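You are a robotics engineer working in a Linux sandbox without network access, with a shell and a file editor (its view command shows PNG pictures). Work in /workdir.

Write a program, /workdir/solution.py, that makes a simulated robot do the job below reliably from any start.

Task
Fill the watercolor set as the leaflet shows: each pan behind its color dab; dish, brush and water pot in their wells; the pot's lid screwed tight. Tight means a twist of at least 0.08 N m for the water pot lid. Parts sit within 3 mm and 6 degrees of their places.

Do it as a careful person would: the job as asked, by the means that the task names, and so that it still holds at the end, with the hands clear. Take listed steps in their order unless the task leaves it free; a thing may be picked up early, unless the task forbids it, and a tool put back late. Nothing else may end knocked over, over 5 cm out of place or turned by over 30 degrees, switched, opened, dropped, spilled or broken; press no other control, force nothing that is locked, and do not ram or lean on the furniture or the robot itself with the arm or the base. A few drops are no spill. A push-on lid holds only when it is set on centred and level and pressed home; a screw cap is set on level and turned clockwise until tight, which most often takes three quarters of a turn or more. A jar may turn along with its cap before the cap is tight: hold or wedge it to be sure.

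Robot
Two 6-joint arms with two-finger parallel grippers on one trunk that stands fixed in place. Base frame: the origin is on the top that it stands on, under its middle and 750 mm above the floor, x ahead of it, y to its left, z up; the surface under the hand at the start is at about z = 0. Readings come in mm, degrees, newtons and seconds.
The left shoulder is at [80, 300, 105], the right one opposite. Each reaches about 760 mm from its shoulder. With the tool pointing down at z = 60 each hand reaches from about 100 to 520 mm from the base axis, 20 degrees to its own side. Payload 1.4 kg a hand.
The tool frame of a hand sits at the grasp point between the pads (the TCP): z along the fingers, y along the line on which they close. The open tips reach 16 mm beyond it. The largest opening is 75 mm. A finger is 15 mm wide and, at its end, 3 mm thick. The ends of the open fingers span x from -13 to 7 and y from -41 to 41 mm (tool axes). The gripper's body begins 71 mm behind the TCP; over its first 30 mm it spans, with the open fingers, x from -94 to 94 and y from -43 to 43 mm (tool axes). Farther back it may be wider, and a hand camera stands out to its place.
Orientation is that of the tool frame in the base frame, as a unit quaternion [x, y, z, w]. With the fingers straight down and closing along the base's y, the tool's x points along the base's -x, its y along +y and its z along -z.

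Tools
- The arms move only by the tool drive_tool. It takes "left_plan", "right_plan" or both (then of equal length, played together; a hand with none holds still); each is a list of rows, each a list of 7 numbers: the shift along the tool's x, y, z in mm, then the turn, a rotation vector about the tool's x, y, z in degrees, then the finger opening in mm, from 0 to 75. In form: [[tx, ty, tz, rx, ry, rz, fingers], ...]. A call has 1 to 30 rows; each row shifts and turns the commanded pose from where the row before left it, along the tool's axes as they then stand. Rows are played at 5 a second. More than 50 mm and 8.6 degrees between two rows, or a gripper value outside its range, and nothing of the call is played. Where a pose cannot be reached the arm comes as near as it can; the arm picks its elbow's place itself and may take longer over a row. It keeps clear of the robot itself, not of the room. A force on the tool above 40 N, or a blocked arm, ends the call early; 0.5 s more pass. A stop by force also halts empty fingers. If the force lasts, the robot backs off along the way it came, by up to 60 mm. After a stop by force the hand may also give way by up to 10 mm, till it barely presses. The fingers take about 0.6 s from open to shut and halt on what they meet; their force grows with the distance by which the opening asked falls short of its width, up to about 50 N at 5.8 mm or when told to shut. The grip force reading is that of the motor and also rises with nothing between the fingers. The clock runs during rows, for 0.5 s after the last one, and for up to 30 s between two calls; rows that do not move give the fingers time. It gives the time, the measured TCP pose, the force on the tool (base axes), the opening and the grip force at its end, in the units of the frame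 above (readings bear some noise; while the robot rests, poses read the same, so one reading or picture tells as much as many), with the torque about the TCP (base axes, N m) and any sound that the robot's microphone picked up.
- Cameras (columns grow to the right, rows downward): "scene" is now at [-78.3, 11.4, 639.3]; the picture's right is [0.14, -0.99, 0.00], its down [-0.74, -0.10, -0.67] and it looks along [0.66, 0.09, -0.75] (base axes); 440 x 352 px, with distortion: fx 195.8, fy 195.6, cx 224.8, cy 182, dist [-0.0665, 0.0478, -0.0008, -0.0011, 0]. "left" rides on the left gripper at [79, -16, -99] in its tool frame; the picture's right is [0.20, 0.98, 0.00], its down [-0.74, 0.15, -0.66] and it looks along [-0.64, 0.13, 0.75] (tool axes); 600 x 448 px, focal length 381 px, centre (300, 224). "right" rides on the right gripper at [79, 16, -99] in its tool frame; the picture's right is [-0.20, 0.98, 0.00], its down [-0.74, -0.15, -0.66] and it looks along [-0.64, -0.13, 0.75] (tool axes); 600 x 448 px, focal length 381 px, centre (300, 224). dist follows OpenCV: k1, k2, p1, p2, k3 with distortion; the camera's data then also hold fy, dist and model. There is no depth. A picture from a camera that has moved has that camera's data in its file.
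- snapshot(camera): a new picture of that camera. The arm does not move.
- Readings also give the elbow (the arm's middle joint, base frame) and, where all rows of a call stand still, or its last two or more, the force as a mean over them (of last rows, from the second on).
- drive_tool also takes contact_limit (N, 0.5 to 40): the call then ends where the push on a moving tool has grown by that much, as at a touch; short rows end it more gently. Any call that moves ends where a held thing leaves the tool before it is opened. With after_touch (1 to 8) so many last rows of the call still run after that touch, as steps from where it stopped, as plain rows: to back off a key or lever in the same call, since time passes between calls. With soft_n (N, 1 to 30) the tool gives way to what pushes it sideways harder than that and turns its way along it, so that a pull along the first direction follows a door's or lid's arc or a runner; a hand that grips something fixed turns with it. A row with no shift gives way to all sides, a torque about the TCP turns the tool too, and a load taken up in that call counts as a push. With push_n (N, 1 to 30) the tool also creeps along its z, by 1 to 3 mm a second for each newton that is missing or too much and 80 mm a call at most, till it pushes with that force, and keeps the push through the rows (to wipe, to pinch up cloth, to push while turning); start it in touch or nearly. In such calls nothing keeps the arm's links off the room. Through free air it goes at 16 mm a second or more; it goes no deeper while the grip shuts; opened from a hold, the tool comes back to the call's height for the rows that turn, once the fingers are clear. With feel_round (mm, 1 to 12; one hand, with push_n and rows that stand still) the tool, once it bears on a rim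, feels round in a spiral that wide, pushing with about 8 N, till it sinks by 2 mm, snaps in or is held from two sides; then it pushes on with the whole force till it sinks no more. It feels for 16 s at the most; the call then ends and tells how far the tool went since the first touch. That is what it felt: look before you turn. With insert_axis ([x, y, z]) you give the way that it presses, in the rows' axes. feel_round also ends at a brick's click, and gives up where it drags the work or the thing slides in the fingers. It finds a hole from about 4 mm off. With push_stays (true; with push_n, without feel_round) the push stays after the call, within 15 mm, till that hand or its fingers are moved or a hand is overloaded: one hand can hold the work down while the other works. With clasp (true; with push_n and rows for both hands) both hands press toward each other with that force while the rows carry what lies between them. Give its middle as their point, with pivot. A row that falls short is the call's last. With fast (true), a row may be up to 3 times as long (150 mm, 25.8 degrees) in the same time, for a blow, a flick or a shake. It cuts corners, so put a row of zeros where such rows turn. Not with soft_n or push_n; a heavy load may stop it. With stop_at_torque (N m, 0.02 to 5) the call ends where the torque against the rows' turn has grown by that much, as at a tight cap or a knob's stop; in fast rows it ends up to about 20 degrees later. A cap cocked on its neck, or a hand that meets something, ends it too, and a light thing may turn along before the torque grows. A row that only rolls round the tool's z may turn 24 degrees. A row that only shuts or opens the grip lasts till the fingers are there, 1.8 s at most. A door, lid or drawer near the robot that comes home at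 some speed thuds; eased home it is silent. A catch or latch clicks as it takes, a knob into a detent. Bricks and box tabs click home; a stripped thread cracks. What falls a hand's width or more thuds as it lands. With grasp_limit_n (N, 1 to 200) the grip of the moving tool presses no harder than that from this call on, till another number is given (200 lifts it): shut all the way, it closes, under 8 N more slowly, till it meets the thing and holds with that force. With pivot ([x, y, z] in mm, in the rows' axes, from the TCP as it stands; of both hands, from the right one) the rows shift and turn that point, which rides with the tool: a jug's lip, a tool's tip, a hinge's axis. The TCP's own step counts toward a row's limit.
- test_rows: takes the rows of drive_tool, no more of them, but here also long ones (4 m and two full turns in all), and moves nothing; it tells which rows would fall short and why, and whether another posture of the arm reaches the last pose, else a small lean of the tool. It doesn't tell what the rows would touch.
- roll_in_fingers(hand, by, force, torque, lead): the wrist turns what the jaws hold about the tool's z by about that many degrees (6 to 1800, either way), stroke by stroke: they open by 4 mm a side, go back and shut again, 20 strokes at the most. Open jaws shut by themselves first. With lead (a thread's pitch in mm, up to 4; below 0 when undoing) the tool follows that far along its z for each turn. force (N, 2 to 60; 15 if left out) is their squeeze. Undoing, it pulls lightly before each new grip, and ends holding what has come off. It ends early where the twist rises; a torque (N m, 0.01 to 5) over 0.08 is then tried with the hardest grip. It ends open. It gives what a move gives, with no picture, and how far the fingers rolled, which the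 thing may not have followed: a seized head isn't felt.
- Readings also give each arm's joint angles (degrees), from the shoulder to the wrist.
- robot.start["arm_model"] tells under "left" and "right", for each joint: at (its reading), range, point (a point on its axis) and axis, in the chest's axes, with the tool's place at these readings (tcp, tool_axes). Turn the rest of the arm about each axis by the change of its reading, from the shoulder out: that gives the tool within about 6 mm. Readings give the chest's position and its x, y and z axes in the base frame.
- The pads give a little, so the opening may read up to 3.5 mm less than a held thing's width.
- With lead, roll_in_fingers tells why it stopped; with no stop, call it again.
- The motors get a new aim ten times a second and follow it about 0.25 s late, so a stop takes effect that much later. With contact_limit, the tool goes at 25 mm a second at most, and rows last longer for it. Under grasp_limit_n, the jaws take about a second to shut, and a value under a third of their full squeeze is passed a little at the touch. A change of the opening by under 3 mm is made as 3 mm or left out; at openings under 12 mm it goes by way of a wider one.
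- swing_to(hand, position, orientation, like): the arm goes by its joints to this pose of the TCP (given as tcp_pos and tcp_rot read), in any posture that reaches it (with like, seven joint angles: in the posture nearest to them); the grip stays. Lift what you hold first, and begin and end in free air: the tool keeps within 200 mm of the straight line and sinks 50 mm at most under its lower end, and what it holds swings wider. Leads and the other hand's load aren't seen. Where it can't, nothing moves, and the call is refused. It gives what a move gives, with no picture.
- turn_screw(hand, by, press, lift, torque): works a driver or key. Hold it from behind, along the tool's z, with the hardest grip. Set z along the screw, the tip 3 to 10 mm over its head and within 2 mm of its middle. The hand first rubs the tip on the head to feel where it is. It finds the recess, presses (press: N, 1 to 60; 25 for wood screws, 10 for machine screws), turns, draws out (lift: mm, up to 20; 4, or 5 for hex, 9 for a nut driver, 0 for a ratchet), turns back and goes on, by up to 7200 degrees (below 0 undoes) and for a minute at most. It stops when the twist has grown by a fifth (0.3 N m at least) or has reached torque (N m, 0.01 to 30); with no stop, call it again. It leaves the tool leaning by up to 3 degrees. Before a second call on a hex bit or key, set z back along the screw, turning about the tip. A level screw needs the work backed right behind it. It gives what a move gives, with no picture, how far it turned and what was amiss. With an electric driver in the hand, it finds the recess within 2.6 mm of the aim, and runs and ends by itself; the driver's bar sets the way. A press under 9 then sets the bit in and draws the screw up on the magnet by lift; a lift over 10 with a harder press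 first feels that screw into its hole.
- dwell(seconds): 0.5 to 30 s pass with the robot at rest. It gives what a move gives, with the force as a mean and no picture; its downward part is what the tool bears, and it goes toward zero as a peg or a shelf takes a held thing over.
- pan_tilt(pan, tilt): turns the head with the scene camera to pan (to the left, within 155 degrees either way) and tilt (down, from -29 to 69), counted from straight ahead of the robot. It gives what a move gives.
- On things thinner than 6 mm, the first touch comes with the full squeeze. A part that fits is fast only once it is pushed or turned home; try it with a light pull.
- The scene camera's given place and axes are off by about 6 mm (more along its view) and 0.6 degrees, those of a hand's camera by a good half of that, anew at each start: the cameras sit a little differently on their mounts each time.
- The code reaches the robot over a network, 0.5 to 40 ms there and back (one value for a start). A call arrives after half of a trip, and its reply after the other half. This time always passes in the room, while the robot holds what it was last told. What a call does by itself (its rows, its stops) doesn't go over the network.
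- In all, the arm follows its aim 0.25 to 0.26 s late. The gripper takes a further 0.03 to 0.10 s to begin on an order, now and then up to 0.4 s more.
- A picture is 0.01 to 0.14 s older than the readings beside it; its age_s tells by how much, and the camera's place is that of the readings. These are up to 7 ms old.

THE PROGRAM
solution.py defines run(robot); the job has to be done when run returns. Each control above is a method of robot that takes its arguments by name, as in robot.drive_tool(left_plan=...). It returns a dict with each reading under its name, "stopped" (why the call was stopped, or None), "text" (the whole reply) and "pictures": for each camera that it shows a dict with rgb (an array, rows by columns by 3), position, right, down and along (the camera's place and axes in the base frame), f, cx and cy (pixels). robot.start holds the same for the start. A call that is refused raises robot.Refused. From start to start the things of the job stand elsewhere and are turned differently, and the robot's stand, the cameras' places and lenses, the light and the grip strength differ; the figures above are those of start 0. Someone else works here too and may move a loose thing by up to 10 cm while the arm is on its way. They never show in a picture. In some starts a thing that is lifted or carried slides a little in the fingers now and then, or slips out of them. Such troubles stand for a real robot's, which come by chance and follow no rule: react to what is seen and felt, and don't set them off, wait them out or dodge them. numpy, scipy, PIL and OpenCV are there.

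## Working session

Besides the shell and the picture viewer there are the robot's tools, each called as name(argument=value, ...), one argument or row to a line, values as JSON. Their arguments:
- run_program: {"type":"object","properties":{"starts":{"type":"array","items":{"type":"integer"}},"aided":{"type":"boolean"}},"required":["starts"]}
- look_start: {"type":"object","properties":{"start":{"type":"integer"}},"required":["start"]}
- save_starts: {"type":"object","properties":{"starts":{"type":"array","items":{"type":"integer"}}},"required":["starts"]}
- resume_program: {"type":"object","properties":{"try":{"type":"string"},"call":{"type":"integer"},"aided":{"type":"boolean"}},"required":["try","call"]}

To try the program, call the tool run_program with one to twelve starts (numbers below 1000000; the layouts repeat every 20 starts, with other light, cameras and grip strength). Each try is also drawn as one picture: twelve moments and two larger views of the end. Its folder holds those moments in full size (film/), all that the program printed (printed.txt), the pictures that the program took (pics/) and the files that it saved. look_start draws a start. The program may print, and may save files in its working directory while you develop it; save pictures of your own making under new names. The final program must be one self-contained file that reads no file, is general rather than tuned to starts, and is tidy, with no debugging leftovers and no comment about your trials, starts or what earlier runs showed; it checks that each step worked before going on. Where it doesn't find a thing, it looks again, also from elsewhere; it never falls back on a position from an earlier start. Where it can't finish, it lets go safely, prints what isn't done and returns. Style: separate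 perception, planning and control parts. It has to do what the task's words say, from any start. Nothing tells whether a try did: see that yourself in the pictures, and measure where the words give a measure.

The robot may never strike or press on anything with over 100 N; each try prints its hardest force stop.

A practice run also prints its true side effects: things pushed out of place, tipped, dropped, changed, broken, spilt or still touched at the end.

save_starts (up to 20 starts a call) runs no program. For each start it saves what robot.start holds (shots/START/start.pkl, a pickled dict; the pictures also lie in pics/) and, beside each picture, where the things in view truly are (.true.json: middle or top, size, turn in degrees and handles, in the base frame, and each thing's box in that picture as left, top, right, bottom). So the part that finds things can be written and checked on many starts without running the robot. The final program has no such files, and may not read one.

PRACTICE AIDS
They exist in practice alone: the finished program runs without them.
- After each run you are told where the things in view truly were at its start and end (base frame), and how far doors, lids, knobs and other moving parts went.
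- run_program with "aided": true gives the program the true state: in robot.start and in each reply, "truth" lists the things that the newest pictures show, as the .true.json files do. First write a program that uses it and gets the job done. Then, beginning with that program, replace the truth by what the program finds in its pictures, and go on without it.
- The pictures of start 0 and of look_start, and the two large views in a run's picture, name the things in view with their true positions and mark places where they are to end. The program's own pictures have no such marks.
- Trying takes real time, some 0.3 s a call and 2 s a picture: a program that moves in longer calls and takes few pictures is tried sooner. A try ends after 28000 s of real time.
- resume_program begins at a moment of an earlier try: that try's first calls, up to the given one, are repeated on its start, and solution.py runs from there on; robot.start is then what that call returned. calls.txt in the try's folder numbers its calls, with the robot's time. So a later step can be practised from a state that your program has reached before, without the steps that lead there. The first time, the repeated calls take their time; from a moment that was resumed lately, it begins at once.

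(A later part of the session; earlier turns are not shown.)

```bash
cd /workdir; cat src/p0*.py src/p1*.py src/p2*.py
```

```text
"""Fill the watercolor set: pans, brush, dish, water pot and the pot's lid.

All work is done in the *set frame*: its origin lies on the table under the middle of the wooden
holder, x points away from the robot, y to the left and z up. Lengths are in mm, angles in degrees.
The arms' readings are several degrees off, so each hand camera picture of the holder or the board
also calibrates its arm.
"""
import itertools
from dataclasses import dataclass, field
from typing import NamedTuple

import cv2
import numpy as np
from scipy.ndimage import gaussian_filter1d
from scipy.optimize import linear_sum_assignment
from scipy.spatial import ConvexHull
from scipy.spatial.transform import Rotation

# ======================================================================================
# Dimensions of the set and of the hand
# ======================================================================================

BOARD_MIDDLE, BOARD_HALF, BOARD_TOP, BOARD_RIM = np.array([20.0, 0.0]), np.array([135.0, 440.0]), 12.0, 6.1
REST_MIDDLE, REST_HALF, REST_FLOOR, REST_TOP = (124.5, 0.0), (8.5, 39.0), 19.0, 25.0  # the brush's two rests
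HOLDER_HALF, HOLDER_TOP = np.array([70.0, 135.0]), 30.0
PAN_WELLS = [(x, 112.0 - 29.0 * k) for x in (46.0, -6.0) for k in range(6)]  # in the leaflet's order
PAN_WELL_HALF = (16.33, 11.33)
DAB_OFFSET, DAB_HALF = -22.5, (4.0, 9.8)
BRUSH_WELL, BRUSH_WELL_HALF = (-51.9, 40.0), (4.35, 71.5)
DISH_WELL, DISH_WELL_RADIUS = (-29.9, -94.1), 26.4
POT_WELL, POT_WELL_HALF = (38.1, -98.1), (18.33, 18.33)
PAN_WELL_DEPTH, BRUSH_WELL_DEPTH, DISH_WELL_DEPTH, POT_WELL_DEPTH = 6.0, 4.7, 5.0, 12.0
LID_DEPTH, LID_TRAVEL, LID_LEAD = 8.0, 4.3, 3.0  # how far the tight lid reaches down the neck, and how far it screws
LEAFLET_FOOT, LEAFLET_LEAN = 166.0, 24.0

FULL_OPENING = 75.0
# A finger's outline as its camera sees it (tool axes; y counts outward from the jaw's face).
FINGER_OUTLINE = np.array([[6.03, 22.35, -48.0], [5.74, 7.61, -12.24], [5.68, 2.69, 15.58],
                           [4.39, 0.25, 16.03], [-7.62, -0.35, 13.05], [-68.0, 3.08, -55.0]])
# A finger's cross-sections: z, far x, inner y, outer y.
FINGER_SECTIONS = [(16.0, -6.5, 0.0, 2.7), (-12.0, -30.0, 1.0, 7.6), (-50.0, -64.0, 3.0, 23.0),
                   (-66.0, -76.0, 3.5, 25.0)]
FINGER_NEAR_X = 6.0


# ======================================================================================
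# Geometry
# ======================================================================================

X_AXIS, Y_AXIS, UP = np.eye(3)


def turn(vector):
    """Rotation matrix of a rotation vector in degrees."""
    return cv2.Rodrigues(np.radians(np.asarray(vector, float)))[0]


def turn_vector(matrix):
    return np.degrees(Rotation.from_matrix(matrix).as_rotvec())


def pose(position=(0, 0, 0), rotation=None):
    result = np.eye(4)
    result[:3, 3] = position
    if rotation is not None:
        result[:3, :3] = rotation
    return result


def flat_pose(x, y, z, yaw=0.0):
    return pose((x, y, z), turn((0, 0, yaw)))


def inverse(frame):
    return np.linalg.inv(frame)


def place_points(frame, points):
    return np.asarray(points, float) @ frame[:3, :3].T + frame[:3, 3]


def shifted(frame, shift):
    """The frame (or stack of frames) moved along the outer axes."""
    result = np.array(frame)
    result[..., :3, 3] += shift
    return result


def nudged(frame, twist):
    """The frame shifted by twist[:3] and turned about its own origin by twist[3:] (outer axes)."""
    return pose(frame[:3, 3] + twist[:3], turn(twist[3:]) @ frame[:3, :3])


def twist_between(start, end):
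    """The twist for which nudged(start, twist) is end."""
    return np.r_[end[:3, 3] - start[:3, 3], turn_vector(end[:3, :3] @ start[:3, :3].T)]


def apart(first, second):
    """Distance and angle between two poses."""
    twist = twist_between(first, second)
    return np.linalg.norm(twist[:3]), np.linalg.norm(twist[3:])


def unit(vector):
    vector = np.asarray(vector, float)
    return vector / np.maximum(np.linalg.norm(vector, axis=-1, keepdims=True), 1e-9)


def angle_between(first, second):
    return np.degrees(np.arccos(np.clip(unit(first) @ unit(second), -1, 1)))


def pointing_down(yaw, pitch=0.0, roll=0.0):
    """Tool rotation with the fingers down, the camera looking toward yaw, the fingers pitched that way."""
    return turn((0, 0, yaw)) @ turn((0, -pitch, 0)) @ turn((roll, 0, 0)) @ np.diag([-1.0, 1.0, -1.0])


def spread(*deviations):
    """Covariance of independent values with these standard deviations."""
    return np.diag(np.square(np.concatenate([np.atleast_1d(d) for d in deviations]).astype(float)))


def box_corners(half, bottom, top):
    return np.array(list(itertools.product((-half[0], half[0]), (-half[1], half[1]), (bottom, top))), float)


def cylinder_corners(radius, bottom, top):
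    angles = np.radians(np.arange(0, 360, 22.5))
    return np.array([(radius * np.cos(a), radius * np.sin(a), z) for a in angles for z in (bottom, top)])


def finger_pieces(gap):
    """Corners of the convex pieces of both fingers, in the tool frame."""
    pieces = []
    for side in (1, -1):
        rings = [[(x, side * (gap / 2 + y), z) for x in (FINGER_NEAR_X, far) for y in (inner, outer)]
                 for z, far, inner, outer in FINGER_SECTIONS]
        pieces += [np.array(lower + upper) for lower, upper in zip(rings, rings[1:])]
    return pieces


def ground_height(x, y):
    """Height of what a part would rest on at these places."""
    tops = ((BOARD_MIDDLE, BOARD_HALF, BOARD_TOP), ((0, 0), HOLDER_HALF, HOLDER_TOP),
            (REST_MIDDLE, (3, REST_HALF[1]), REST_FLOOR))
    return np.max([top * ((np.abs(x - middle[0]) < half[0]) & (np.abs(y - middle[1]) < half[1]))
                   for middle, half, top in tops], axis=0)


# ======================================================================================
# Perception: pictures and edge fitting
# ======================================================================================

ANY_CHANGE = np.zeros(3)
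BRIGHTER = unit([0.3, 0.59, 0.11])
WOODIER = unit([0.8, 0.5, 0.15])
WHITER = unit([0.45, 0.6, 0.66])
YELLOWER = 1.5 * unit([0.4, 0.45, -0.8])  # a change of hue alone is faint, so it counts more


class Edges(NamedTuple):
    """Points on a model's edges, each with the edge's direction, a vector toward the edge's outer
    side and the color change expected toward that side."""
    points: np.ndarray
    along: np.ndarray
    outward: np.ndarray
    change: np.ndarray

    @staticmethod
    def join(pieces):
        return Edges(*(np.concatenate(column) for column in zip(*pieces)))

    def select(self, keep):
        return Edges(*(column[keep] for column in self))

    def placed(self, frame):
        rotation = frame[:3, :3].T
        return Edges(place_points(frame, self.points), self.along @ rotation, self.outward @ rotation, self.change)


def line_edges(start, end, outward, change, count, span=(0.08, 0.92)):
    start, end = np.asarray(start, float), np.asarray(end, float)
    points = start + np.linspace(*span, count)[:, None] * (end - start)
    return Edges(points, *(np.tile(np.asarray(v, float), (count, 1)) for v in (unit(end - start), outward, change)))


def rectangle_edges(middle, half, z, change, spacing, corner=1.5):
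    pieces = []
    for axis, side in itertools.product((0, 1), (1, -1)):
        outward, along = side * np.eye(3)[axis], np.eye(3)[1 - axis]
        centre, reach = np.r_[middle, z] + outward * half[axis], half[1 - axis] - corner
        count = max(2, int(2 * reach / spacing) + 1)
        pieces.append(line_edges(centre - along * reach, centre + along * reach, outward, change, count, (0, 1)))
    return Edges.join(pieces)


def ring_edges(middle, radius, z, change, count):
    angles = np.linspace(0, 2 * np.pi, count, endpoint=False)
    outward = np.c_[np.cos(angles), np.sin(angles), np.zeros(count)]
    return Edges(np.r_[middle, z] + radius * outward, np.cross(UP, outward), outward, np.tile(change, (count, 1)))


def box_edges(half, bottom, top, eye, spacing, creases=False):
    """The edges that bound an upright box as it is seen from eye, and if asked those between the faces seen."""
    middle, half = np.array([0, 0, (bottom + top) / 2]), np.r_[half, (top - bottom) / 2]
    pieces = []
    for (i, j, k), a, b in itertools.product(((0, 1, 2), (0, 2, 1), (1, 2, 0)), (1, -1), (1, -1)):
        faces_seen = sum(side * (eye - middle)[axis] > half[axis] for side, axis in ((a, i), (b, j)))
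        if 0 < faces_seen <= 1 + creases:
            outward = a * np.eye(3)[i] + b * np.eye(3)[j]
            centre, along = middle + outward * half, np.eye(3)[k] * half[k]
            count = max(2, int(2 * half[k] / spacing))
            pieces.append(line_edges(centre - along, centre + along, outward, ANY_CHANGE, count, (0.12, 0.88)))
    return Edges.join(pieces)


def cone_sides(radii, heights, eye, change, count):
    """The two lines that bound a cylinder or a slim cone as it is seen from eye."""
    offset = np.arccos(np.clip(radii[0] / max(np.hypot(*eye[:2]), 1e-6), -1, 1))
    pieces = []
    for angle in np.arctan2(eye[1], eye[0]) + np.array([offset, -offset]):
        outward = np.array([np.cos(angle), np.sin(angle), 0])
        start, end = (outward * r + UP * z for r, z in zip(radii, heights))
        pieces.append(line_edges(start, end, outward, change, count))
    return Edges.join(pieces)


def cylinder_edges(radius, bottom, top, eye, count, creases=False):
    """As box_edges, for an upright cylinder."""
    pieces = [cone_sides((radius, radius), (bottom, top), eye, ANY_CHANGE, 2)]
    for z, side in ((top, 1), (bottom, -1)):
        ring = ring_edges((0, 0), radius, z, ANY_CHANGE, count)
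        faces_seen = (ring.outward @ eye > radius) + int(side * (eye[2] - z) > 0)
        ring = ring._replace(outward=ring.outward + side * UP)
        pieces.append(ring.select((faces_seen > 0) & (faces_seen <= 1 + creases)))
    return Edges.join(pieces)


class Solid:
    """A convex body that hides what lies behind it."""

    def __init__(self, corners, margin):
        planes = np.unique(ConvexHull(corners).equations.round(6), axis=0)
        self.normals, self.offsets = planes[:, :3], planes[:, 3] - margin

    def hides(self, points, eye):
        start, rate = self.normals @ eye + self.offsets, (points - eye) @ self.normals.T
        crossing = -start / np.where(np.abs(rate) < 1e-9, 1e-9, rate)
        enters = np.where(rate < 0, crossing, 0).max(axis=1)
        leaves = np.where(rate >= 0, crossing, 1).min(axis=1)
        return enters < leaves


def in_sight(points, eye, solids):
    seen = np.ones(len(points), bool)
    for solid in solids:
        seen &= ~solid.hides(points, eye)
    return seen


def sample(image, pixels):
    """The image's values at these pixels (an array whose last axis holds column and row)."""
    grid = pixels.reshape(len(pixels), -1, 2).astype(np.float32)
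    values = [cv2.remap(image, grid[i:i + 30000], None, cv2.INTER_LINEAR, borderMode=cv2.BORDER_REPLICATE)
              for i in range(0, len(grid), 30000)]
    return np.concatenate(values).reshape(*pixels.shape[:-1], -1)


class Picture:
    """A hand camera's picture with the camera's pose and the bodies that block its view."""
    BODY_ROW = 385  # the gripper's body fills the rows from here on

    def __init__(self, data, camera):
        self.rgb = data["rgb"].astype(np.float32)
        self.size = np.array(self.rgb.shape[1::-1])
        self.focal, self.centre = data["f"], np.array([data["cx"] - 0.5, data["cy"] - 1.0])
        self.camera = camera
        self.blockers = []
        self._slopes = None

    @property
    def eye(self):
        return self.camera[:3, 3]

    def project(self, points):
        local = (points - self.eye) @ self.camera[:3, :3]
        depth = np.maximum(local[..., 2:], 1.0)
        return local[..., :2] / depth * self.focal + self.centre

    def on_plane(self, pixels, height):
        """Where the rays through these pixels meet the level plane at this height."""
        pixels = np.asarray(pixels, float)
        rays = np.concatenate([(pixels - self.centre) / self.focal, np.ones(pixels.shape[:-1] + (1,))], axis=-1)
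        rays = rays @ self.camera[:3, :3].T
        return self.eye + rays * (height - self.eye[2]) / np.minimum(rays[..., 2:], -1e-3)

    def swing(self, point, shift):
        """The turn about the eye that moves a point by this many pixels."""
        ray = self.camera[:3, :3] @ np.r_[(self.project(point) + shift - self.centre) / self.focal, 1]
        return pose(self.eye, turn(np.degrees(np.cross(unit(point - self.eye), unit(ray))))) @ pose(-self.eye)

    def within(self, pixels, border=4):
        return ((pixels >= border) & (pixels <= (self.size[0] - 1 - border, self.BODY_ROW))).all(axis=-1)

    def shows(self, points, border=4):
        shown = self.within(self.project(points), border) & ((points - self.eye) @ self.camera[:3, 2] > 20)
        shown[shown] = in_sight(points[shown], self.eye, self.blockers)
        return shown

    def trace(self, edges):
        """Pixels of the edge points, and the edges' normals in the picture."""
        pixels = self.project(edges.points)
        normals = unit(self.project(edges.points + 0.2 * edges.along) - pixels)[:, ::-1] * (1, -1)
        outward = self.project(edges.points + 0.2 * edges.outward) - pixels
        return pixels, normals * np.where((normals * outward).sum(axis=1, keepdims=True) < 0, -1, 1)

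    def crossings(self, pixels, normals, change, reach):
        """Offsets and strengths of the three best edges that cross each normal within reach."""
        steps = np.arange(-reach - 2, reach + 2.01, 0.5)
        sideways = (normals[:, ::-1] * (1, -1))[:, None, None] * np.arange(-1.5, 2)[:, None]
        profile = sample(self.rgb, (pixels[:, None] + normals[:, None] * steps[:, None])[:, :, None] + sideways)
        strength = edge_strength(2 * gaussian_filter1d(profile.mean(axis=2), 1.3, axis=1, order=1), change)
        before, here, after = strength[:, :-2], strength[:, 1:-1], strength[:, 2:]
        peaks = np.where((here > before) & (here >= after) & (np.abs(steps[1:-1]) <= reach), here, 0)
        offsets = steps[1:-1] + 0.25 * (before - after) / np.minimum(before - 2 * here + after, -1e-6)
        best = np.argsort(-peaks, axis=1)[:, :3]
        return np.take_along_axis(offsets, best, 1), np.take_along_axis(peaks, best, 1)

    def match(self, pixels, normals, change):
        """How well blurred edges bear out each of many placements; pixels is points x placements x 2."""
        if self._slopes is None:
            smooth = cv2.GaussianBlur(self.rgb, (0, 0), 2.0)
            self._slopes = [cv2.Sobel(smooth, -1, *order, scale=0.125) for order in ((1, 0), (0, 1))]
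        slope = sum(sample(self._slopes[k], pixels) * normals[:, None, k:k + 1] for k in (0, 1))
        strength = edge_strength(slope, change)
        return (strength / (np.abs(strength) + 5) * self.within(pixels)).sum(axis=0)

    def best_shift(self, edges, radius, step):
        """The shift in the picture that lays these edges best on those seen, and its score."""
        pixels, normals = self.trace(edges)
        offsets = np.arange(-(radius // step), radius // step + 1) * float(step)
        shifts = np.array(list(itertools.product(offsets, offsets)))
        scores = self.match(pixels[:, None] + shifts, normals, edges.change)
        return shifts[scores.argmax()], scores.max()

    def color_at(self, points):
        """Median color over those of the points that the picture shows, or None if they are too few."""
        shown = self.shows(points)
        if shown.sum() < min(12, 0.5 * len(points)):
            return None
        return np.median(sample(self.rgb, self.project(points[shown])), axis=0)


def edge_strength(slope, change):
    """Color slopes (points x places x 3) measured along the expected change, or by size if none is."""
    directed = np.einsum("npc,nc->np", slope, change.astype(slope.dtype))
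    return np.where(change.any(axis=1)[:, None], directed, np.linalg.norm(slope, axis=2))


class Fit(NamedTuple):
    pose: np.ndarray
    information: np.ndarray  # what the pictures alone tell about a twist of the pose
    support: float           # share of the visible edge points that lie on an edge
    weakest: float           # the same share among the edges that face the least supported way
    count: int               # how many edge points were visible

    @property
    def merit(self):
        return (self.support - 0.5) * self.count


def fit_edges(views, start, covariance, reaches=(8, 4, 2), expected=None, swell=0.0):
    """Moves a model from start until its edges lie on those in the pictures.

    views holds pairs of a picture and a function that gives the model's edges as seen from a point
    of the model's frame. covariance tells how far the pose may lie from expected (or start), and
    swell by how many pixels the camera's blur may shift all edges outward or inward.
    """
    current, expected = start, start if expected is None else expected
    prior = np.linalg.inv(covariance)
    for reach in reaches:
        found = []
        for picture, model in views:
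            edges = model(place_points(inverse(current), picture.eye))
            edges = edges.select(picture.shows(place_points(current, edges.points)))
            if len(edges.points):
                pixels, normals = picture.trace(edges.placed(current))
                offsets, strengths = picture.crossings(pixels, normals, edges.change, reach)
                places = (pixels * normals).sum(axis=1, keepdims=True) + offsets
                found.append((picture, edges.points, normals, places, np.clip((strengths - 2) / 10, 0, 1)))
        if not found:
            return Fit(start, np.zeros((6, 6)), 0.0, 0.0, 0)
        for scale in np.maximum(reach / np.linspace(2, 4, 4), 0.6):
            rates, misses, trust = map(np.concatenate, zip(*(edge_misses(current, scale, *f) for f in found)))
            weights = trust / (1 + (misses / scale) ** 2) ** 2 / (0.7 * scale) ** 2
            weighted = (rates - weights @ rates * swell ** 2 / (1 + weights.sum() * swell ** 2)).T * weights
            information = weighted @ rates
            pull = weighted @ misses + prior @ twist_between(current, expected)
            current = nudged(current, np.linalg.solve(information + prior, pull))
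    support = np.minimum(4 * trust, 1) * np.exp(-(misses / 1.1) ** 2)
    normals = np.concatenate([f[2] for f in found])
    alike = normals @ normals.T > 0.85
    weakest = np.min((alike @ support + 2 * support.mean()) / (alike.sum(axis=1) + 2))
    return Fit(current, information, float(support.mean()), float(weakest), len(misses))


def edge_misses(frame, scale, picture, points, normals, places, trust):
    """For each edge point: how its pixel follows a twist, and miss and trust of its likeliest crossing."""
    points = place_points(frame, points)
    misses = places - (picture.project(points) * normals).sum(axis=1, keepdims=True)
    choice = np.arange(len(points)), (trust / (1 + (misses / scale) ** 2) ** 2).argmax(axis=1)
    local = (points - picture.eye) @ picture.camera[:3, :3]
    depth = np.maximum(local[:, 2:], 1.0)
    slope = np.c_[normals, -(normals * local[:, :2]).sum(axis=1, keepdims=True) / depth] * picture.focal / depth
    slope = slope @ picture.camera[:3, :3].T
    return np.c_[slope, np.radians(np.cross(points - frame[:3, 3], slope))], misses[choice], trust[choice]


# ======================================================================================
# Perception: where the hands truly are
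# ======================================================================================

class Chain:
    """The nominal kinematics of one arm in the base frame: a yaw joint, three pitch joints, a
    sideways wrist joint and a roll joint."""

    def __init__(self, model, chest):
        used = [i for i, (low, high) in enumerate(model["range"]) if high > low]
        self.used = used
        self.home, self.limits = np.array(model["at"])[used], np.array(model["range"])[used]
        self.points, self.axes = np.array(model["point"])[used] + chest, unit(np.array(model["axis"])[used])
        tool_axes = Rotation.from_matrix(np.array(model["tool_axes"]).T).as_matrix()
        self.tool = pose(np.array(model["tcp"]) + chest, tool_axes)
        self.foot = self.points[0]

        self.straight = np.r_[0, self.home[1:4], 90, 0]
        tool, points, axes = self.forward(self.straight)
        wrist = points[5] + axes[5] * ((points[4] - points[5]) @ axes[5])
        self.wrist_in_tool = place_points(inverse(tool), wrist)
        planar = [complex(p[0] - self.foot[0], p[2]) for p in (*points[1:4], wrist)]
        self.shoulder, self.links = planar[0], np.diff(planar)
        self.signs = np.sign([axes[0][2], axes[4] @ np.cross(tool[:3, 2], Y_AXIS), axes[5] @ tool[:3, 2]])

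    def forward(self, joints):
        """The tool's pose, and a point on and the direction of each joint's axis."""
        moved, points, axes = np.eye(4), [], []
        for point, axis, angle in zip(self.points, self.axes, joints - self.home):
            points.append(place_points(moved, point))
            axes.append(moved[:3, :3] @ axis)
            rotation = turn(axis * angle)
            moved = moved @ pose(point - rotation @ point, rotation)
        return moved @ self.tool, np.array(points), np.array(axes)

    def solve(self, tools):
        """Joint angles for a stack of tool poses, and by how many degrees each keeps within reach."""
        wrist = tools[..., :3, :3] @ self.wrist_in_tool + tools[..., :3, 3]
        heading = np.arctan2(wrist[..., 1] - self.foot[1], wrist[..., 0] - self.foot[0])
        ahead = np.stack([np.cos(heading), np.sin(heading), 0 * heading], axis=-1)
        aside = np.cross(UP, ahead)
        fingers = tools[..., :3, 2]
        last = np.angle((fingers * ahead).sum(-1) + 1j * fingers[..., 2])
        sideways = np.arcsin(np.clip((fingers * aside).sum(-1), -1, 1))
        level = unit(np.cross(aside, fingers))
        roll = np.arctan2(-(level * tools[..., :3, 1]).sum(-1), (level * tools[..., :3, 0]).sum(-1))

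        radius = ((wrist - self.foot) * ahead).sum(-1)
        upper, fore, short = np.abs(self.links)
        span = radius + 1j * wrist[..., 2] - short * np.exp(1j * last) - self.shoulder
        length = np.clip(np.abs(span), 1.0, upper + fore - 0.01)
        first = np.angle(span) + np.arccos(np.clip((upper**2 + length**2 - fore**2) / (2 * upper * length), -1, 1))
        second = np.angle(span - upper * np.exp(1j * first))
        pitches = np.angle(self.links * np.exp(-1j * np.stack([first, second, last], axis=-1)))
        turns = np.stack([heading, sideways, roll], axis=-1) * self.signs
        joints = self.straight + np.degrees(np.concatenate(
            [turns[..., :1], np.diff(pitches, axis=-1, prepend=0), turns[..., 1:]], axis=-1))
        room = np.minimum(joints - self.limits[:, 0], self.limits[:, 1] - joints).min(axis=-1)
        return joints, np.minimum.reduce([room, (upper + fore - np.abs(span) - 4) / 2, (radius - 110) / 4,
                                          self._keeps_off(tools) / 3])

    def _keeps_off(self, tools):
        """How far the hand keeps off the arm's own foot, the trunk and the other arm's foot."""
        checks = (((79, 0, -99), self.foot[:2], 86), ((0, 0, -110), (0, 0), 130),
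                  (self.wrist_in_tool, self.foot[:2] * (1, -1), 150))
        return np.min([np.linalg.norm((tools @ np.r_[point, 1])[..., :2] - column, axis=-1) - least
                       for point, column, least in checks], axis=0)


class Calibration:
    """A Kalman filter for the errors between an arm's readings and its hand's true pose."""
    BASE, OFFSET, SAG, TOOL, WANDER = slice(0, 6), slice(6, 12), slice(12, 18), slice(18, 24), slice(24, 30)
    WANDER_SPREAD = spread([0.5] * 3, [0.1] * 3)
    JITTER = spread([0] * 24, [0.15] * 3, [0.05] * 3)
    LINK_MASSES = (1.5, 1.0, 0.5, 0.4, 0.7)

    def __init__(self, chain, base):
        self.chain, self.base = chain, base
        self.state = np.zeros(30)
        self.state[self.SAG] = (0, 0.06, 0.22, 0.3, 0.6, 0)
        self.covariance = spread([14, 14, 4, 1, 1, 1.5], [0.5, 0.7, 1.2, 2.5, 1.5, 2.5],
                                 [0.01, 0.04, 0.2, 0.3, 0.5, 0.01], [0.7] * 3, [0.15] * 3, [0.5] * 3, [0.1] * 3)

    def _loads(self, tool, points, axes):
        """The torque of gravity about each joint, in N m."""
        middles = [(points[1] + points[2]) / 2, (points[2] + points[3]) / 2, points[4], points[5],
                   place_points(tool, (-30, 0, -110))]
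        loads = np.zeros(6)
        for link, (middle, mass) in enumerate(zip(middles, self.LINK_MASSES), start=2):
            loads[:link] += (axes[:link] * np.cross(middle - points[:link], (0, 0, -0.00981 * mass))).sum(axis=1)
        return loads

    def _foot_frame(self):
        foot = pose(self.chain.foot)
        return nudged(self.base @ foot, self.state[self.BASE]) @ inverse(foot)

    def _model(self, reading):
        joints = self.chain.solve(reading)[0]
        nominal, points, axes = self.chain.forward(joints)
        loads = self._loads(nominal, points, axes)
        bent, points, axes = self.chain.forward(joints + self.state[self.OFFSET] + self.state[self.SAG] * loads)
        base = self._foot_frame()
        tool = base @ bent @ inverse(nominal) @ reading @ nudged(np.eye(4), self.state[self.TOOL])
        return nudged(tool, self.state[self.WANDER]), place_points(base, points), axes @ base[:3, :3].T, loads

    def true_pose(self, reading):
        return self._model(reading)[0]

    def reading_for(self, tool):
        """What the arm reads when its tool truly has this pose."""
        reading = inverse(self._foot_frame()) @ tool
        for _ in range(4):
            reading = reading @ inverse(self.true_pose(reading)) @ tool
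        return reading

    def rough_reading(self, near):
        """Frames (left, right) for which left @ tool @ right is about the reading for poses like near."""
        twist = twist_between(inverse(self.base) @ near, self.reading_for(near))
        return shifted(inverse(self.base), twist[:3]), pose(rotation=turn(twist[3:] @ near[:3, :3]))

    def _rates(self, reading):
        """How a twist of the hand about the set frame's origin follows from a change of the state."""
        tool, points, axes, loads = self._model(reading)

        def rigid(origin, directions):
            return np.block([[directions, np.radians(np.cross(origin, directions.T)).T],
                             [np.zeros((3, 3)), directions]])

        joints = np.vstack([np.radians(np.cross(points, axes)).T, axes.T])
        return np.hstack([rigid(points[0], np.eye(3)), joints, joints * loads,
                          rigid(tool[:3, 3], tool[:3, :3]), rigid(tool[:3, 3], np.eye(3))])

    def doubt(self, reading):
        """Covariance of the hand's pose, as a twist about the set frame's origin."""
        rates = self._rates(reading)
        return rates @ (self.covariance + self.JITTER) @ rates.T

    def moved(self, distance):
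        """Lets the small errors that the model does not explain drift with the way travelled."""
        keep = np.ones(30)
        keep[self.WANDER] = np.exp(-distance / 80)
        self.state *= keep
        self.covariance *= np.outer(keep, keep)
        self.covariance[self.WANDER, self.WANDER] += (1 - keep[-1] ** 2) * self.WANDER_SPREAD

    def learn(self, reading, found, information):
        """Takes in the tool pose that an edge fit found, beginning at the predicted pose and its doubt."""
        def miss():
            return twist_between(np.eye(4), found @ inverse(self.true_pose(reading)))

        before, pull = self.state, np.linalg.solve(self.doubt(reading), miss())
        for _ in range(3):
            rates = self._rates(reading)
            gain = self.covariance @ rates.T @ np.linalg.inv(np.eye(6) + information @ self.doubt(reading))
            self.state = before + gain @ (information @ (miss() + rates @ (self.state - before)) + pull)
        self.covariance -= gain @ information @ rates @ self.covariance
        self.covariance = (self.covariance + self.covariance.T) / 2
```

```bash
cd /workdir; cat src/p3*.py src/p4*.py
```

```text
# ======================================================================================
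# Perception: the holder, the board and the fingers as landmarks
# ======================================================================================

def holder_edges():
    pieces = [rectangle_edges((0, 0), HOLDER_HALF, HOLDER_TOP, -WOODIER, 9),
              rectangle_edges(BRUSH_WELL, BRUSH_WELL_HALF, HOLDER_TOP, WOODIER, 8),
              rectangle_edges(POT_WELL, POT_WELL_HALF, HOLDER_TOP, WOODIER, 5),
              ring_edges(DISH_WELL, DISH_WELL_RADIUS, HOLDER_TOP, WOODIER, 30)]
    for x, y in PAN_WELLS:
        pieces.append(rectangle_edges((x, y), PAN_WELL_HALF, HOLDER_TOP, WOODIER, 8, corner=3))
        pieces.append(rectangle_edges((x + DAB_OFFSET, y), DAB_HALF, HOLDER_TOP, ANY_CHANGE, 9, corner=3.2))
    return Edges.join(pieces)


LANDMARKS = Edges.join([holder_edges(),
                        rectangle_edges(BOARD_MIDDLE, BOARD_HALF - BOARD_RIM, BOARD_TOP + 0.3, WOODIER, 9)])
HOLDER_SOLID = Solid(box_corners(HOLDER_HALF, 0, HOLDER_TOP), -0.5)


def find_holder(data):
    """The set frame in the base frame as the head camera shows it, or None: wood amid the board's green.
    Colors are measured against the pale table's."""
    cell, xs, ys = 4, np.arange(-60.0, 760, 4), np.arange(-720.0, 720, 4)
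    ground = np.stack([*np.meshgrid(xs, ys, indexing="ij"), np.full((len(xs), len(ys)), HOLDER_TOP - 5)], axis=-1)
    local = (ground - data["position"]) @ np.array([data["right"], data["down"], data["along"]]).T
    lens = np.array([[data["f"], 0, data["cx"]], [0, data.get("fy", data["f"]), data["cy"]], [0, 0, 1]])
    pixels = cv2.projectPoints(local.reshape(-1, 3), np.zeros(3), np.zeros(3), lens, data.get("dist"))[0]
    pixels = np.where(local[..., 2:] > 100, pixels.reshape(*ground.shape[:2], 2), -1).astype(np.float32)
    colors = cv2.remap(data["rgb"], pixels, None, cv2.INTER_LINEAR)
    exposed = colors[(colors.min(axis=-1) > 0) & (colors.max(axis=-1) < 250)]
    table = np.median(exposed[np.argsort(exposed.sum(axis=1))[int(0.7 * len(exposed)):]], axis=0)
    red, green, blue = np.log((colors + 8.0) / (table + 8)).transpose(2, 0, 1)
    wood = np.clip((red - blue - 0.1) / 0.15, 0, 1) * np.clip((red - green - 0.03) / 0.08, 0, 1)
    cloth = np.clip((green - red - 0.01) / 0.05, 0, 1) * (np.abs(green + 0.85) < 0.55)

    best = (0.0, None)
    window = np.stack(np.meshgrid(*[np.arange(-50, 51) * cell] * 2, indexing="ij"), axis=-1)
    for yaw in range(-30, 31, 3):
        beyond = np.abs(window @ turn((0, 0, yaw))[:2, :2]) - HOLDER_HALF
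        inside, around = beyond.max(axis=-1) < 0, (beyond.max(axis=-1) > 8) & (beyond.max(axis=-1) < 36)
        score = (cv2.filter2D(wood - cloth, -1, inside / inside.sum(), borderType=cv2.BORDER_CONSTANT)
                 .clip(0) * cv2.filter2D(cloth - wood, -1, around / around.sum(), borderType=cv2.BORDER_CONSTANT))
        i, j = np.unravel_index(score.argmax(), score.shape)
        if score[i, j] > best[0]:
            best = (score[i, j], flat_pose(xs[i], ys[j], 0, yaw))
    return best[1] if best[0] > 0.3 else None


def finger_edges(gap, eye):
    counts, spans = (10, 12, 2, 4, 16), ((0.25, 0.92), (0.08, 0.95), (0.35, 0.65), (0.25, 0.85), (0.04, 0.6))
    outwards = ((0, 1, 0), (0, 1, 0), (0, 0, 1), (0, -1, 0), (0, -1, 0))
    pieces = []
    for side in (1, -1):
        outline = (FINGER_OUTLINE + (0, gap / 2, 0)) * (1, side, 1)
        shown = 5 if gap / 2 - side * eye[1] > 6 else 3
        pieces += [line_edges(outline[i], outline[i + 1], np.multiply(outwards[i], (1, side, 1)), BRIGHTER,
                              counts[i], spans[i]) for i in range(shown)]
    return Edges.join(pieces)


def find_mount(shots, nominal):
    """The camera's pose in the frame of the fingers, from pairs of picture data and finger opening."""
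    views = [(Picture(data, nominal), lambda eye, gap=gap: finger_edges(gap, eye)) for data, gap in shots]
    shifts = np.array(list(itertools.product(np.arange(-9, 9.1, 1.5), repeat=3)))
    scores = 0
    for picture, model in views:
        edges = model(picture.eye)
        pixels = picture.project(edges.points[:, None] + shifts)
        scores = scores + picture.match(pixels, picture.trace(edges)[1], edges.change)
    fit = fit_edges(views, pose(shifts[scores.argmax()]), spread([3] * 3, [0.25] * 3), expected=np.eye(4))
    return inverse(fit.pose) @ nominal


def locate(picture, doubt, solids):
    """Fits the landmarks to a picture whose camera pose is this doubtful; the fit's pose is the set's."""
    landmarks = LANDMARKS.select(in_sight(LANDMARKS.points, picture.eye, solids))
    views = [(picture, lambda eye: landmarks)]
    edges = landmarks.select(picture.shows(landmarks.points))
    if len(edges.points) < 15:
        return Fit(np.eye(4), np.zeros((6, 6)), 0.0, 0.0, 0)
    middle = picture.on_plane(picture.project(edges.points).mean(axis=0), HOLDER_TOP)
    twists = np.random.default_rng(0).multivariate_normal(np.zeros(6), doubt, 40)
    guesses = [nudged(np.eye(4), twist) for twist in twists]
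    shifts = np.array([picture.project(place_points(guess, middle)) - picture.project(middle) for guess in guesses])
    radius = min(3 * shifts.std(axis=0).max(), 110)
    fits = [fit_edges(views, np.eye(4), doubt, (10, 6, 3, 2))]
    if radius > 12 and (fits[0].support < 0.8 or radius > 30):
        few, starts = edges.select(slice(None, None, 1 + len(edges.points) // 150)), []
        for guess, shift in list(zip(guesses, shifts))[:int(radius / 2)]:
            guess = picture.swing(place_points(guess, middle), -shift) @ guess
            shift, score = picture.best_shift(few.placed(guess), radius, 4)
            starts.append((score, picture.swing(middle, shift) @ guess))
        starts.sort(key=lambda start: -start[0])
        fits += [fit_edges(views, start, doubt, (14, 12, 10, 6, 3, 2), np.eye(4)) for _, start in starts[:8]]
    return max(fits, key=lambda fit: fit.support)


# ======================================================================================
# Perception: the parts
# ======================================================================================

def turned_around(rotations, step, span=360):
    """Each of these rotations, followed by turns about the vertical."""
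    return [turn((0, 0, yaw)) @ rotation for rotation in rotations for yaw in range(0, span, step)]


class Shape:
    """A part's form in its own frame, whose origin is the middle of its underside."""
    name = ""
    half, height, rounding = (0.0, 0.0), 0.0, 0.0  # an upright box whose upright edges are rounded
    symmetry = 1                                   # how many turns about z leave the part as it is
    axis = None                                    # the axis about which a turn doesn't show, if any
    grip_height, grip_force = 0.0, 20.0            # where and how hard the fingertips take it
    patch, tint_share = 40, 0.4                    # a patch this wide shows at least this share of its tint
    play = spread([1.5] * 3, [2.5] * 3)            # how far it may lie off when it is about in its seat
    mark, mark_contrast = None, 0.0                # an inner edge that tells its top from its underside

    def __init__(self):
        self.round = self.rounding > 0
        self.corners = (cylinder_corners(self.rounding, 0, self.height) if self.round
                        else box_corners(self.half, 0, self.height))
        self.middle = UP * self.height / 2
        self.bearings = np.vstack([(self.corners - self.middle) * (share, share, 1) for share in (1, 0.7, 0.35)])
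        self.turns = [flat_pose(0, 0, 0, 360 * k / self.symmetry) for k in range(self.symmetry)]
        self.upright = [np.eye(3)] if self.round else turned_around([np.eye(3)], 15, 360 // self.symmetry)
        self.unusual = (turned_around([turn((0, tilt, 0)) for tilt in (14, 26, 38)], 45)
                        + turned_around([turn((0, 90, 0))], 15, 180))
        self.flipped = pose(UP * self.height, turn((180, 0, 0)))

    def edges(self, eye):
        """The edges of the upright part, as seen from this point of its frame."""
        raise NotImplementedError

    def bare_edges(self, eye):
        """The edges that show however the part lies to the light."""
        if self.round:
            return cylinder_edges(self.rounding, 0.06 * self.height, 0.95 * self.height, eye, 44, True)
        return box_edges(self.half, 0, self.height, eye, 3, True)

    def model(self, frame):
        return self.edges if frame[2, 2] > 0.6 else self.bare_edges

    def edges_at(self, frame, eye):
        return self.model(frame)(place_points(inverse(frame), eye)).placed(frame)

    def tinted(self, tone):
        """Which of these colors (logarithms of their ratio to the board's) the part may have."""
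        raise NotImplementedError

    def guesses(self, cells):
        """Lists of (place, rotation) to try for a patch of tinted cells: the usual poses first."""
        return [[(cells.mean(axis=0), rotation) for rotation in group] for group in (self.upright, self.unusual)]

    def is_flipped(self, picture, frame):
        """Whether the picture plainly shows the other face than a part with this pose would."""
        if self.mark is None:
            return False
        view = place_points(inverse(frame), picture.eye) - self.middle
        expected = view[2] * (self.mark.points[0, 2] - self.middle[2]) > 0
        mark = self.mark.placed(frame if expected else frame @ self.flipped)
        mark = mark.select(picture.shows(mark.points))
        if abs(view[2]) - self.height / 2 < (view @ view) / 380 or len(mark.points) < 0.6 * len(self.mark.points):
            return False
        pixels, normals = picture.trace(mark)
        strengths = picture.crossings(pixels, normals, mark.change, 2)[1][:, 0]
        contrasts = strengths / (sample(picture.rgb, pixels).mean(axis=1) + 10)
        return (contrasts.clip(0, 0.15).mean() > self.mark_contrast) != expected

    def right_way_up(self, picture, fit):
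        """The fit, turned over if the picture calls for that."""
        return fit_resting(picture, self, fit.pose @ self.flipped) if self.is_flipped(picture, fit.pose) else fit

    def rest_height(self, rotation, middles):
        """How high the part's middle lies over each of these places when the part touches the ground."""
        points = self.bearings @ rotation.T
        x, y = (np.asarray(middles)[..., None, k] + points[:, k] for k in (0, 1))
        return np.max(ground_height(x, y) - points[:, 2], axis=-1)

    def nearest_turn(self, frame, other):
        """Of the poses that look like frame, the one that is turned least against other."""
        return max((frame @ step for step in self.turns), key=lambda option: np.sum(option[:3, :3] * other[:3, :3]))

    def apart(self, first, second):
        """Distance and angle between two poses, as far as they can be told apart."""
        distance = np.linalg.norm(place_points(first, self.middle) - place_points(second, self.middle))
        if self.axis is None:
            return distance, apart(self.nearest_turn(first, second), second)[1]
        return distance, angle_between(first[:3, self.axis], second[:3, self.axis])

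    def at(self, middle, rotation):
        return pose(middle - rotation @ self.middle, rotation)

    def resting_on_ray(self, picture, pixel, rotation):
        """The nearest pose with this rotation that touches the ground and has its middle at this pixel."""
        middles = picture.on_plane(pixel, np.arange(65.0, 0, -1)[:, None])
        heights = self.rest_height(rotation, middles)
        first = np.argmax(heights >= middles[:, 2])
        return self.at(picture.on_plane(pixel, min(heights[first], middles[first, 2] + 1)), rotation)


def whitish(tone):
    return (tone.min(axis=-1) > 0.25) & (np.abs(tone[..., 0] - tone[..., 2] - 0.12) < 0.25)


class Pan(Shape):
    name, half, height, symmetry, grip_height = "pan", (16.0, 11.0), 14.0, 2, 9.5
    patch, tint_share = 36, 0.07
    RIM, PAINT = rectangle_edges((0, 0), half, 13.5, -WHITER, 3), rectangle_edges((0, 0), (14.7, 9.7), 13.85, WHITER, 3)
    mark, mark_contrast = PAINT, 0.048

    def __init__(self):
        super().__init__()
        self.unusual = (turned_around([turn((22, 0, 0)), turn((0, 22, 0)), turn((68, 0, 0))], 15)
                        + turned_around([turn((90, 0, 0)), turn((0, 90, 0))], 15, 180))

    def edges(self, eye):
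        outline = box_edges(self.half, 0.3, 13.5, eye, 4)
        if unit(eye - UP * self.height)[2] < 0.2:
            return outline
        grazed = (eye[2] - self.height) / (eye @ eye) < 1 / 300  # the far rim is then too thin to be seen
        rims = [rim.select(rim.outward @ unit(eye) > (-0.35 if grazed else -1)) for rim in (self.RIM, self.PAINT)]
        return Edges.join([outline.select((outline.points[:, 2] < 13) | grazed), *rims])

    def tinted(self, tone):
        return whitish(tone)


class Dish(Shape):
    name, half, height, rounding, symmetry, grip_height = "dish", (26.0, 26.0), 15.0, 26.0, 24, 9.0
    axis = 2
    mark, mark_contrast = ring_edges((0, 0), 22.9, 14.3, BRIGHTER, 20), 0.014

    def edges(self, eye):
        outline = cylinder_edges(25.95, 0.8, 14.2, eye, 44)
        return Edges.join([outline, self.mark]) if unit(eye - UP * self.height)[2] > 0.15 else outline

    def tinted(self, tone):
        return whitish(tone)


class Lid(Shape):
    name, half, height, rounding, symmetry, grip_height = "lid", (16.5, 16.5), 12.0, 16.5, 24, 5.0
    axis, grip_force = 2, 35.0
    patch, tint_share = 26, 0.5
    play = spread([0.4, 0.4, 4], [2] * 3)
    TOP = ring_edges((0, 0), 16.15, 11.15, -BRIGHTER, 30)
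    mark, mark_contrast = ring_edges((0, 0), 13.6, 0.2, BRIGHTER, 20), 0.08

    def edges(self, eye):
        outline = cylinder_edges(16.33, 0.25, 11.45, eye, 44)
        return Edges.join([outline, self.TOP.select((self.TOP.outward @ unit(eye) > 0.3) & (eye[2] > 30))])

    def tinted(self, tone):
        return (tone[..., 1] < -0.12) & (tone[..., 0] - tone[..., 1] > 0.05) & (np.ptp(tone, axis=-1) < 0.35)


class Pot(Shape):
    name, half, height, symmetry, grip_height = "water pot", (18.0, 18.0), 41.0, 4, 21.0
    tint_share = 0.33
    SHOULDER, NECK_RADIUS = 31.0, 12.4
    BODY, NECK = Solid(box_corners(half, 0, SHOULDER), -0.5), Solid(cylinder_corners(NECK_RADIUS, SHOULDER, 41), 0.5)
    MOUTH = Edges.join([ring_edges((0, 0), 9.4, 40.2, BRIGHTER, 22), ring_edges((0, 0), 12.4, 40.2, ANY_CHANGE, 16)])

    def __init__(self):
        super().__init__()
        self.unusual = turned_around([turn((0, tilt, 0)) for tilt in (25, 65, 90, 115)], 15)

    def bare_edges(self, eye):
        return self.edges(eye, True)

    def edges(self, eye, creases=False):
        body = box_edges(self.half, 0, self.SHOULDER, eye, 3, creases)
        neck = cylinder_edges(self.NECK_RADIUS, self.SHOULDER, self.height, eye, 16)
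        neck = self.MOUTH if unit(eye - UP * self.height)[2] > 0.25 else neck.select(neck.points[:, 2] > self.SHOULDER)
        return Edges.join([body.select(in_sight(body.points, eye, [self.NECK])),
                           neck.select(in_sight(neck.points, eye, [self.BODY]))])

    def right_way_up(self, picture, fit):
        """The body is nearly a cube, so the neck is tried on each of its faces."""
        if fit.pose[2, 2] > 0.99 and fit.support > 0.85:
            return fit
        body, fits = pose(UP * self.SHOULDER / 2), []
        for vector in ((90, 0, 0), (-90, 0, 0), (0, 90, 0), (0, -90, 0), (180, 0, 0)):
            other = fit.pose @ body @ pose(rotation=turn(vector)) @ inverse(body)
            pixel = picture.project(place_points(other, self.middle))
            fits.append(fit_resting(picture, self, self.resting_on_ray(picture, pixel, other[:3, :3])))
        best = max(fits, key=lambda other: other.merit)
        return best if best.merit > fit.merit + 1 else fit

    def tinted(self, tone):
        red, green, blue = np.moveaxis(tone, -1, 0)
        return (green - red > 0.02) & (blue - red > 0.12) & (np.abs(blue - green - 0.17) < 0.13)


class Brush(Shape):
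    """Lies along its x axis, with the hairs toward +x."""
    name, half, height, grip_height = "brush", (70.0, 4.0), 8.0, 3.5
    axis, tint_share = 0, 0.13
    play = spread([0.6, 4, 0.5], [0.5] * 3)
    FROM_SHAFT = pose((0, 0, 4), turn((0, 90, 0)))

    def __init__(self):
        super().__init__()
        self.bearings[:, 1] = 0

    def guesses(self, cells):
        along = np.r_[cv2.fitLine(cells[:, :2].astype(np.float32), cv2.DIST_HUBER, 0, 0.1, 0.01)[:2, 0], 0]
        yaw = np.degrees(np.arctan2(along[1], along[0]))
        rotations = [turn((0, 0, yaw + extra)) for extra in (-3, 0, 3, 177, 180, 183)]
        return [[(cells.mean(axis=0) + rotation[:, 0] * offset, rotation)
                 for rotation in rotations for offset in (-20, 0, 20, 40, 60)]]

    def edges(self, eye):
        eye = place_points(inverse(self.FROM_SHAFT), eye)
        pieces = [cone_sides((3.8, 3.8), (-70, 30), eye, YELLOWER, 24),
                  cone_sides((3.9, 3.4), (30, 52), eye, ANY_CHANGE, 4),
                  cone_sides((3.1, 0.5), (58, 70), eye, ANY_CHANGE, 3)]
        for z, radius, change in ((-69.7, 3.8, -YELLOWER), (30, 4.0, BRIGHTER), (52.1, 3.4, -WHITER)):
            ring = ring_edges((0, 0), radius, z, change, 16)
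            facing = ring.outward @ unit(eye * (1, 1, 0)) * (-1 if eye[2] < z < 0 else 1)
            pieces.append(ring._replace(outward=np.tile(UP, (16, 1))).select(facing > 0.6))
        return Edges.join(pieces).placed(self.FROM_SHAFT)

    bare_edges = edges

    def unrolled(self, frame):
        """The same pose of the shaft, with the frame's y axis level."""
        aside = unit(np.cross(UP, frame[:3, 0]))
        return self.at(place_points(frame, self.middle), np.c_[frame[:3, 0], aside, np.cross(frame[:3, 0], aside)])

    def tinted(self, tone):
        return (tone[..., 2] - tone[..., 0] > 0.17) & (tone[..., 2] - tone[..., 1] > 0.2) & (tone[..., 1] < 0.35)


PAN, DISH, BRUSH, POT, LID = Pan(), Dish(), Brush(), Pot(), Lid()


class Ground:
    """A picture laid onto the work area, cell by cell, with its colors measured against the board's."""
    CELL, LEVEL, RANGE = 2.0, 20.0, 320.0
    GRAZING = 0.35  # a view that rises by less than this tells little
    POINTS = np.stack(np.meshgrid(np.arange(-220, 165, CELL), np.arange(-560, 560, CELL), [LEVEL], indexing="ij"),
                      axis=-1)[:, :, 0]

    def __init__(self, picture, board_color):
        self.picture = picture
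        points = self.POINTS.reshape(-1, 3)
        shown = np.linalg.norm(points - picture.eye, axis=1) < self.RANGE
        shown[shown] = picture.shows(points[shown])
        self.shown = shown.reshape(self.POINTS.shape[:2])
        picture.blockers.append(HOLDER_SOLID)
        self.pixels = picture.project(self.POINTS)
        colors = sample(picture.rgb, self.pixels)
        behind = picture.on_plane(self.pixels, BOARD_TOP)[..., :2] - BOARD_MIDDLE
        beyond = (np.abs(behind) - BOARD_HALF).max(axis=-1)
        on_mat = self.shown & (beyond < -10) & ((np.abs(self.POINTS[..., :2]) - HOLDER_HALF).max(axis=-1) > 25)
        self.board_color = np.median(colors[on_mat], axis=0) if on_mat.sum() > 500 else board_color
        self.tones = self.tone(colors)
        brightness = cv2.GaussianBlur(self.tones.mean(axis=-1), (0, 0), 0.8)
        rough = cv2.morphologyEx(brightness, cv2.MORPH_GRADIENT, np.ones((3, 3))) > 0.1
        rough &= (beyond > 16) & (cv2.erode(self.shown.astype(np.uint8), np.ones((7, 7))) > 0)
        rough = (cv2.dilate(rough.astype(np.uint8), np.ones((7, 7))) > 0) & (behind[..., 0] < BOARD_HALF[0])
        self.notable = (beyond < -3) | rough

    def tone(self, colors):
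        return np.log((colors + 10) / (self.board_color + 10)).astype(np.float32)

    def covered_by(self, corners, margin):
        """The cells that a convex body hides."""
        feet = (self.picture.on_plane(self.picture.project(corners), self.LEVEL) - self.POINTS[0, 0]) / self.CELL
        hull = cv2.convexHull(feet[:, 1::-1].round().clip(-2000, 2000).astype(np.int32))
        mask = cv2.fillConvexPoly(np.zeros(self.shown.shape, np.uint8), hull, 1)
        return cv2.polylines(mask, [hull], True, 1, int(2 * margin / self.CELL) + 1) > 0

    def hide(self, corners):
        """Takes a known body out of the search, along with what lies behind it."""
        self.shown &= ~self.covered_by(corners, 2)
        self.picture.blockers.append(Solid(corners, 0.5))

    def search(self, shape):
        """Yields the poses of the parts of this shape that the picture shows."""
        tinted = shape.tinted(self.tones) & (self.notable | (shape not in (PAN, DISH)))
        tinted &= unit(self.picture.eye - self.POINTS)[..., 2] > self.GRAZING
        for _ in range(24 if shape is PAN else 6):
            tinted &= self.shown
            share, around = (cv2.blur(tinted.astype(np.float32), (int(size * shape.patch / self.CELL),) * 2)
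                             for size in (1, 2.2))
            if share.max() < shape.tint_share:
                return
            salience = np.where(share < shape.tint_share, -1, share - around * (shape is LID))
            peak = self.POINTS[np.unravel_index(salience.argmax(), share.shape)]
            near = np.linalg.norm(self.POINTS - peak, axis=-1) < 0.75 * shape.patch
            found = self._identify(shape, self.POINTS[near & tinted])
            if found is None:
                tinted &= ~near
            else:
                yield found
                self.hide(place_points(found, shape.corners))

    def _identify(self, shape, cells):
        picture = self.picture
        radius = (0.6 if shape is DISH else 0.35) * shape.patch * picture.focal / np.linalg.norm(cells[0] - picture.eye)
        good, rival = [], 0.0  # an unusual pose has to fit clearly better than the usual ones did
        for group in shape.guesses(cells):
            ranked = []
            for place, rotation in group:
                guess = shape.resting_on_ray(picture, picture.project(place), rotation)
                edges = shape.edges_at(guess, picture.eye)
                shift, score = picture.best_shift(edges, radius, 2.5)
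                ranked.append((score / np.sqrt(len(edges.points)), picture.project(place) + shift, rotation))
            ranked.sort(key=lambda guess: -guess[0])
            fits = [fit_resting(picture, shape, shape.resting_on_ray(picture, *guess[1:])) for guess in ranked[:4]]
            fits += [fit_resting(picture, shape, fit.pose) for fit in fits if fit.support > 0.5 and fit.pose[2, 2] < 0.995]
            fits = [shape.right_way_up(picture, fit) for fit in fits if fit.support > 0.45]
            good += [fit for fit in fits if self.bears_out(shape, fit) and fit.support > rival]
            if any(fit.pose[2, 2] > 0.6 for fit in good):
                break
            rival = 0.1 + max([fit.support for fit in fits if fit.pose[2, 2] > 0.6], default=0)
        return max(good, key=lambda fit: fit.merit).pose if good else None

    def bears_out(self, shape, fit, expected=None):
        """Whether a fit is well supported, shows enough of the part and has the part's tint. An unusual pose
        takes more proof, one that was expected less."""
        eye = place_points(inverse(fit.pose), self.picture.eye)
        flat = np.abs(fit.pose[2, :3]).max() > 0.99
        care = 0.0 if fit.pose[2, 2] > 0.99 else 0.04 if flat or shape is POT else 0.1
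        least_count = ((0.7 if expected is None else 0.5) + care) * len(shape.model(fit.pose)(eye).points)
        if expected is not None and np.all(np.less(shape.apart(fit.pose, expected), (4, 6))):
            care = care / 2 - 0.06
        if fit.support < 0.7 + care or fit.weakest < 0.38 + care or fit.count < least_count:
            return False
        if shape is PAN and not flat and unit(eye)[2] < 0.4:
            return False
        return self.has_tint(shape, fit.pose)

    def has_tint(self, shape, frame):
        covered = self.covered_by(place_points(frame, shape.corners), 0) & self.shown
        return shape.tinted(self.tones[covered]).sum() > 0.5 * shape.tint_share * covered.sum()

    def paint(self, frame, half):
        """The tone of a flat patch that lies in this frame's xy plane, or None if it is hidden."""
        grid = np.array(list(itertools.product(*[np.linspace(-h, h, 6) for h in half], [0.0])))
        facing = unit(self.picture.eye - frame[:3, 3]) @ frame[:3, 2] > 0.3
        color = self.picture.color_at(place_points(frame, grid)) if facing else None
        return None if color is None else self.tone(color)


def fit_part(picture, shape, guess, deviations, reaches=(8, 4, 2)):
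    """Fits a shape whose middle may be shifted and turned by so much from where the guess has it."""
    def model(eye):
        edges = shape.model(guess)(eye + shape.middle)
        return edges._replace(points=edges.points - shape.middle)

    fit = fit_edges([(picture, model)], guess @ pose(shape.middle), deviations, reaches, swell=0.25)
    return fit._replace(pose=fit.pose @ pose(-shape.middle))


def fit_resting(picture, shape, guess):
    """Fits a shape freely, then prefers the pose that lies flat on the ground if it fits as well."""
    free = fit_part(picture, shape, guess, spread([6, 6, 4], [7, 7, 10]), (10, 8, 4, 2))
    if shape is BRUSH:  # so thin that a picture hardly tells its distance
        frame = BRUSH.unrolled(free.pose)
        pixel = picture.project(place_points(frame, shape.middle))
        free = free._replace(pose=shape.resting_on_ray(picture, pixel, frame[:3, :3]))
    lowest = np.abs(free.pose[2, :3]).argmax()
    lean = np.cross(free.pose[:3, lowest] * np.sign(free.pose[2, lowest]), UP)
    if np.linalg.norm(lean) > 0.2:
        return free
    level = turn(unit(lean) * np.degrees(np.arcsin(np.linalg.norm(lean)))) @ free.pose[:3, :3]
    middle = place_points(free.pose, shape.middle)
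    start = shape.resting_on_ray(picture, picture.project(middle), level)
    if np.linalg.norm(place_points(start, shape.middle) - middle) > 13:
        return free
    flat = fit_part(picture, shape, start, spread([4, 4, 0.3], [0.3, 0.3, 6]), (4, 2))
    return flat if flat.support > free.support - (0.08 if lowest == 2 else 0.15) else free
```

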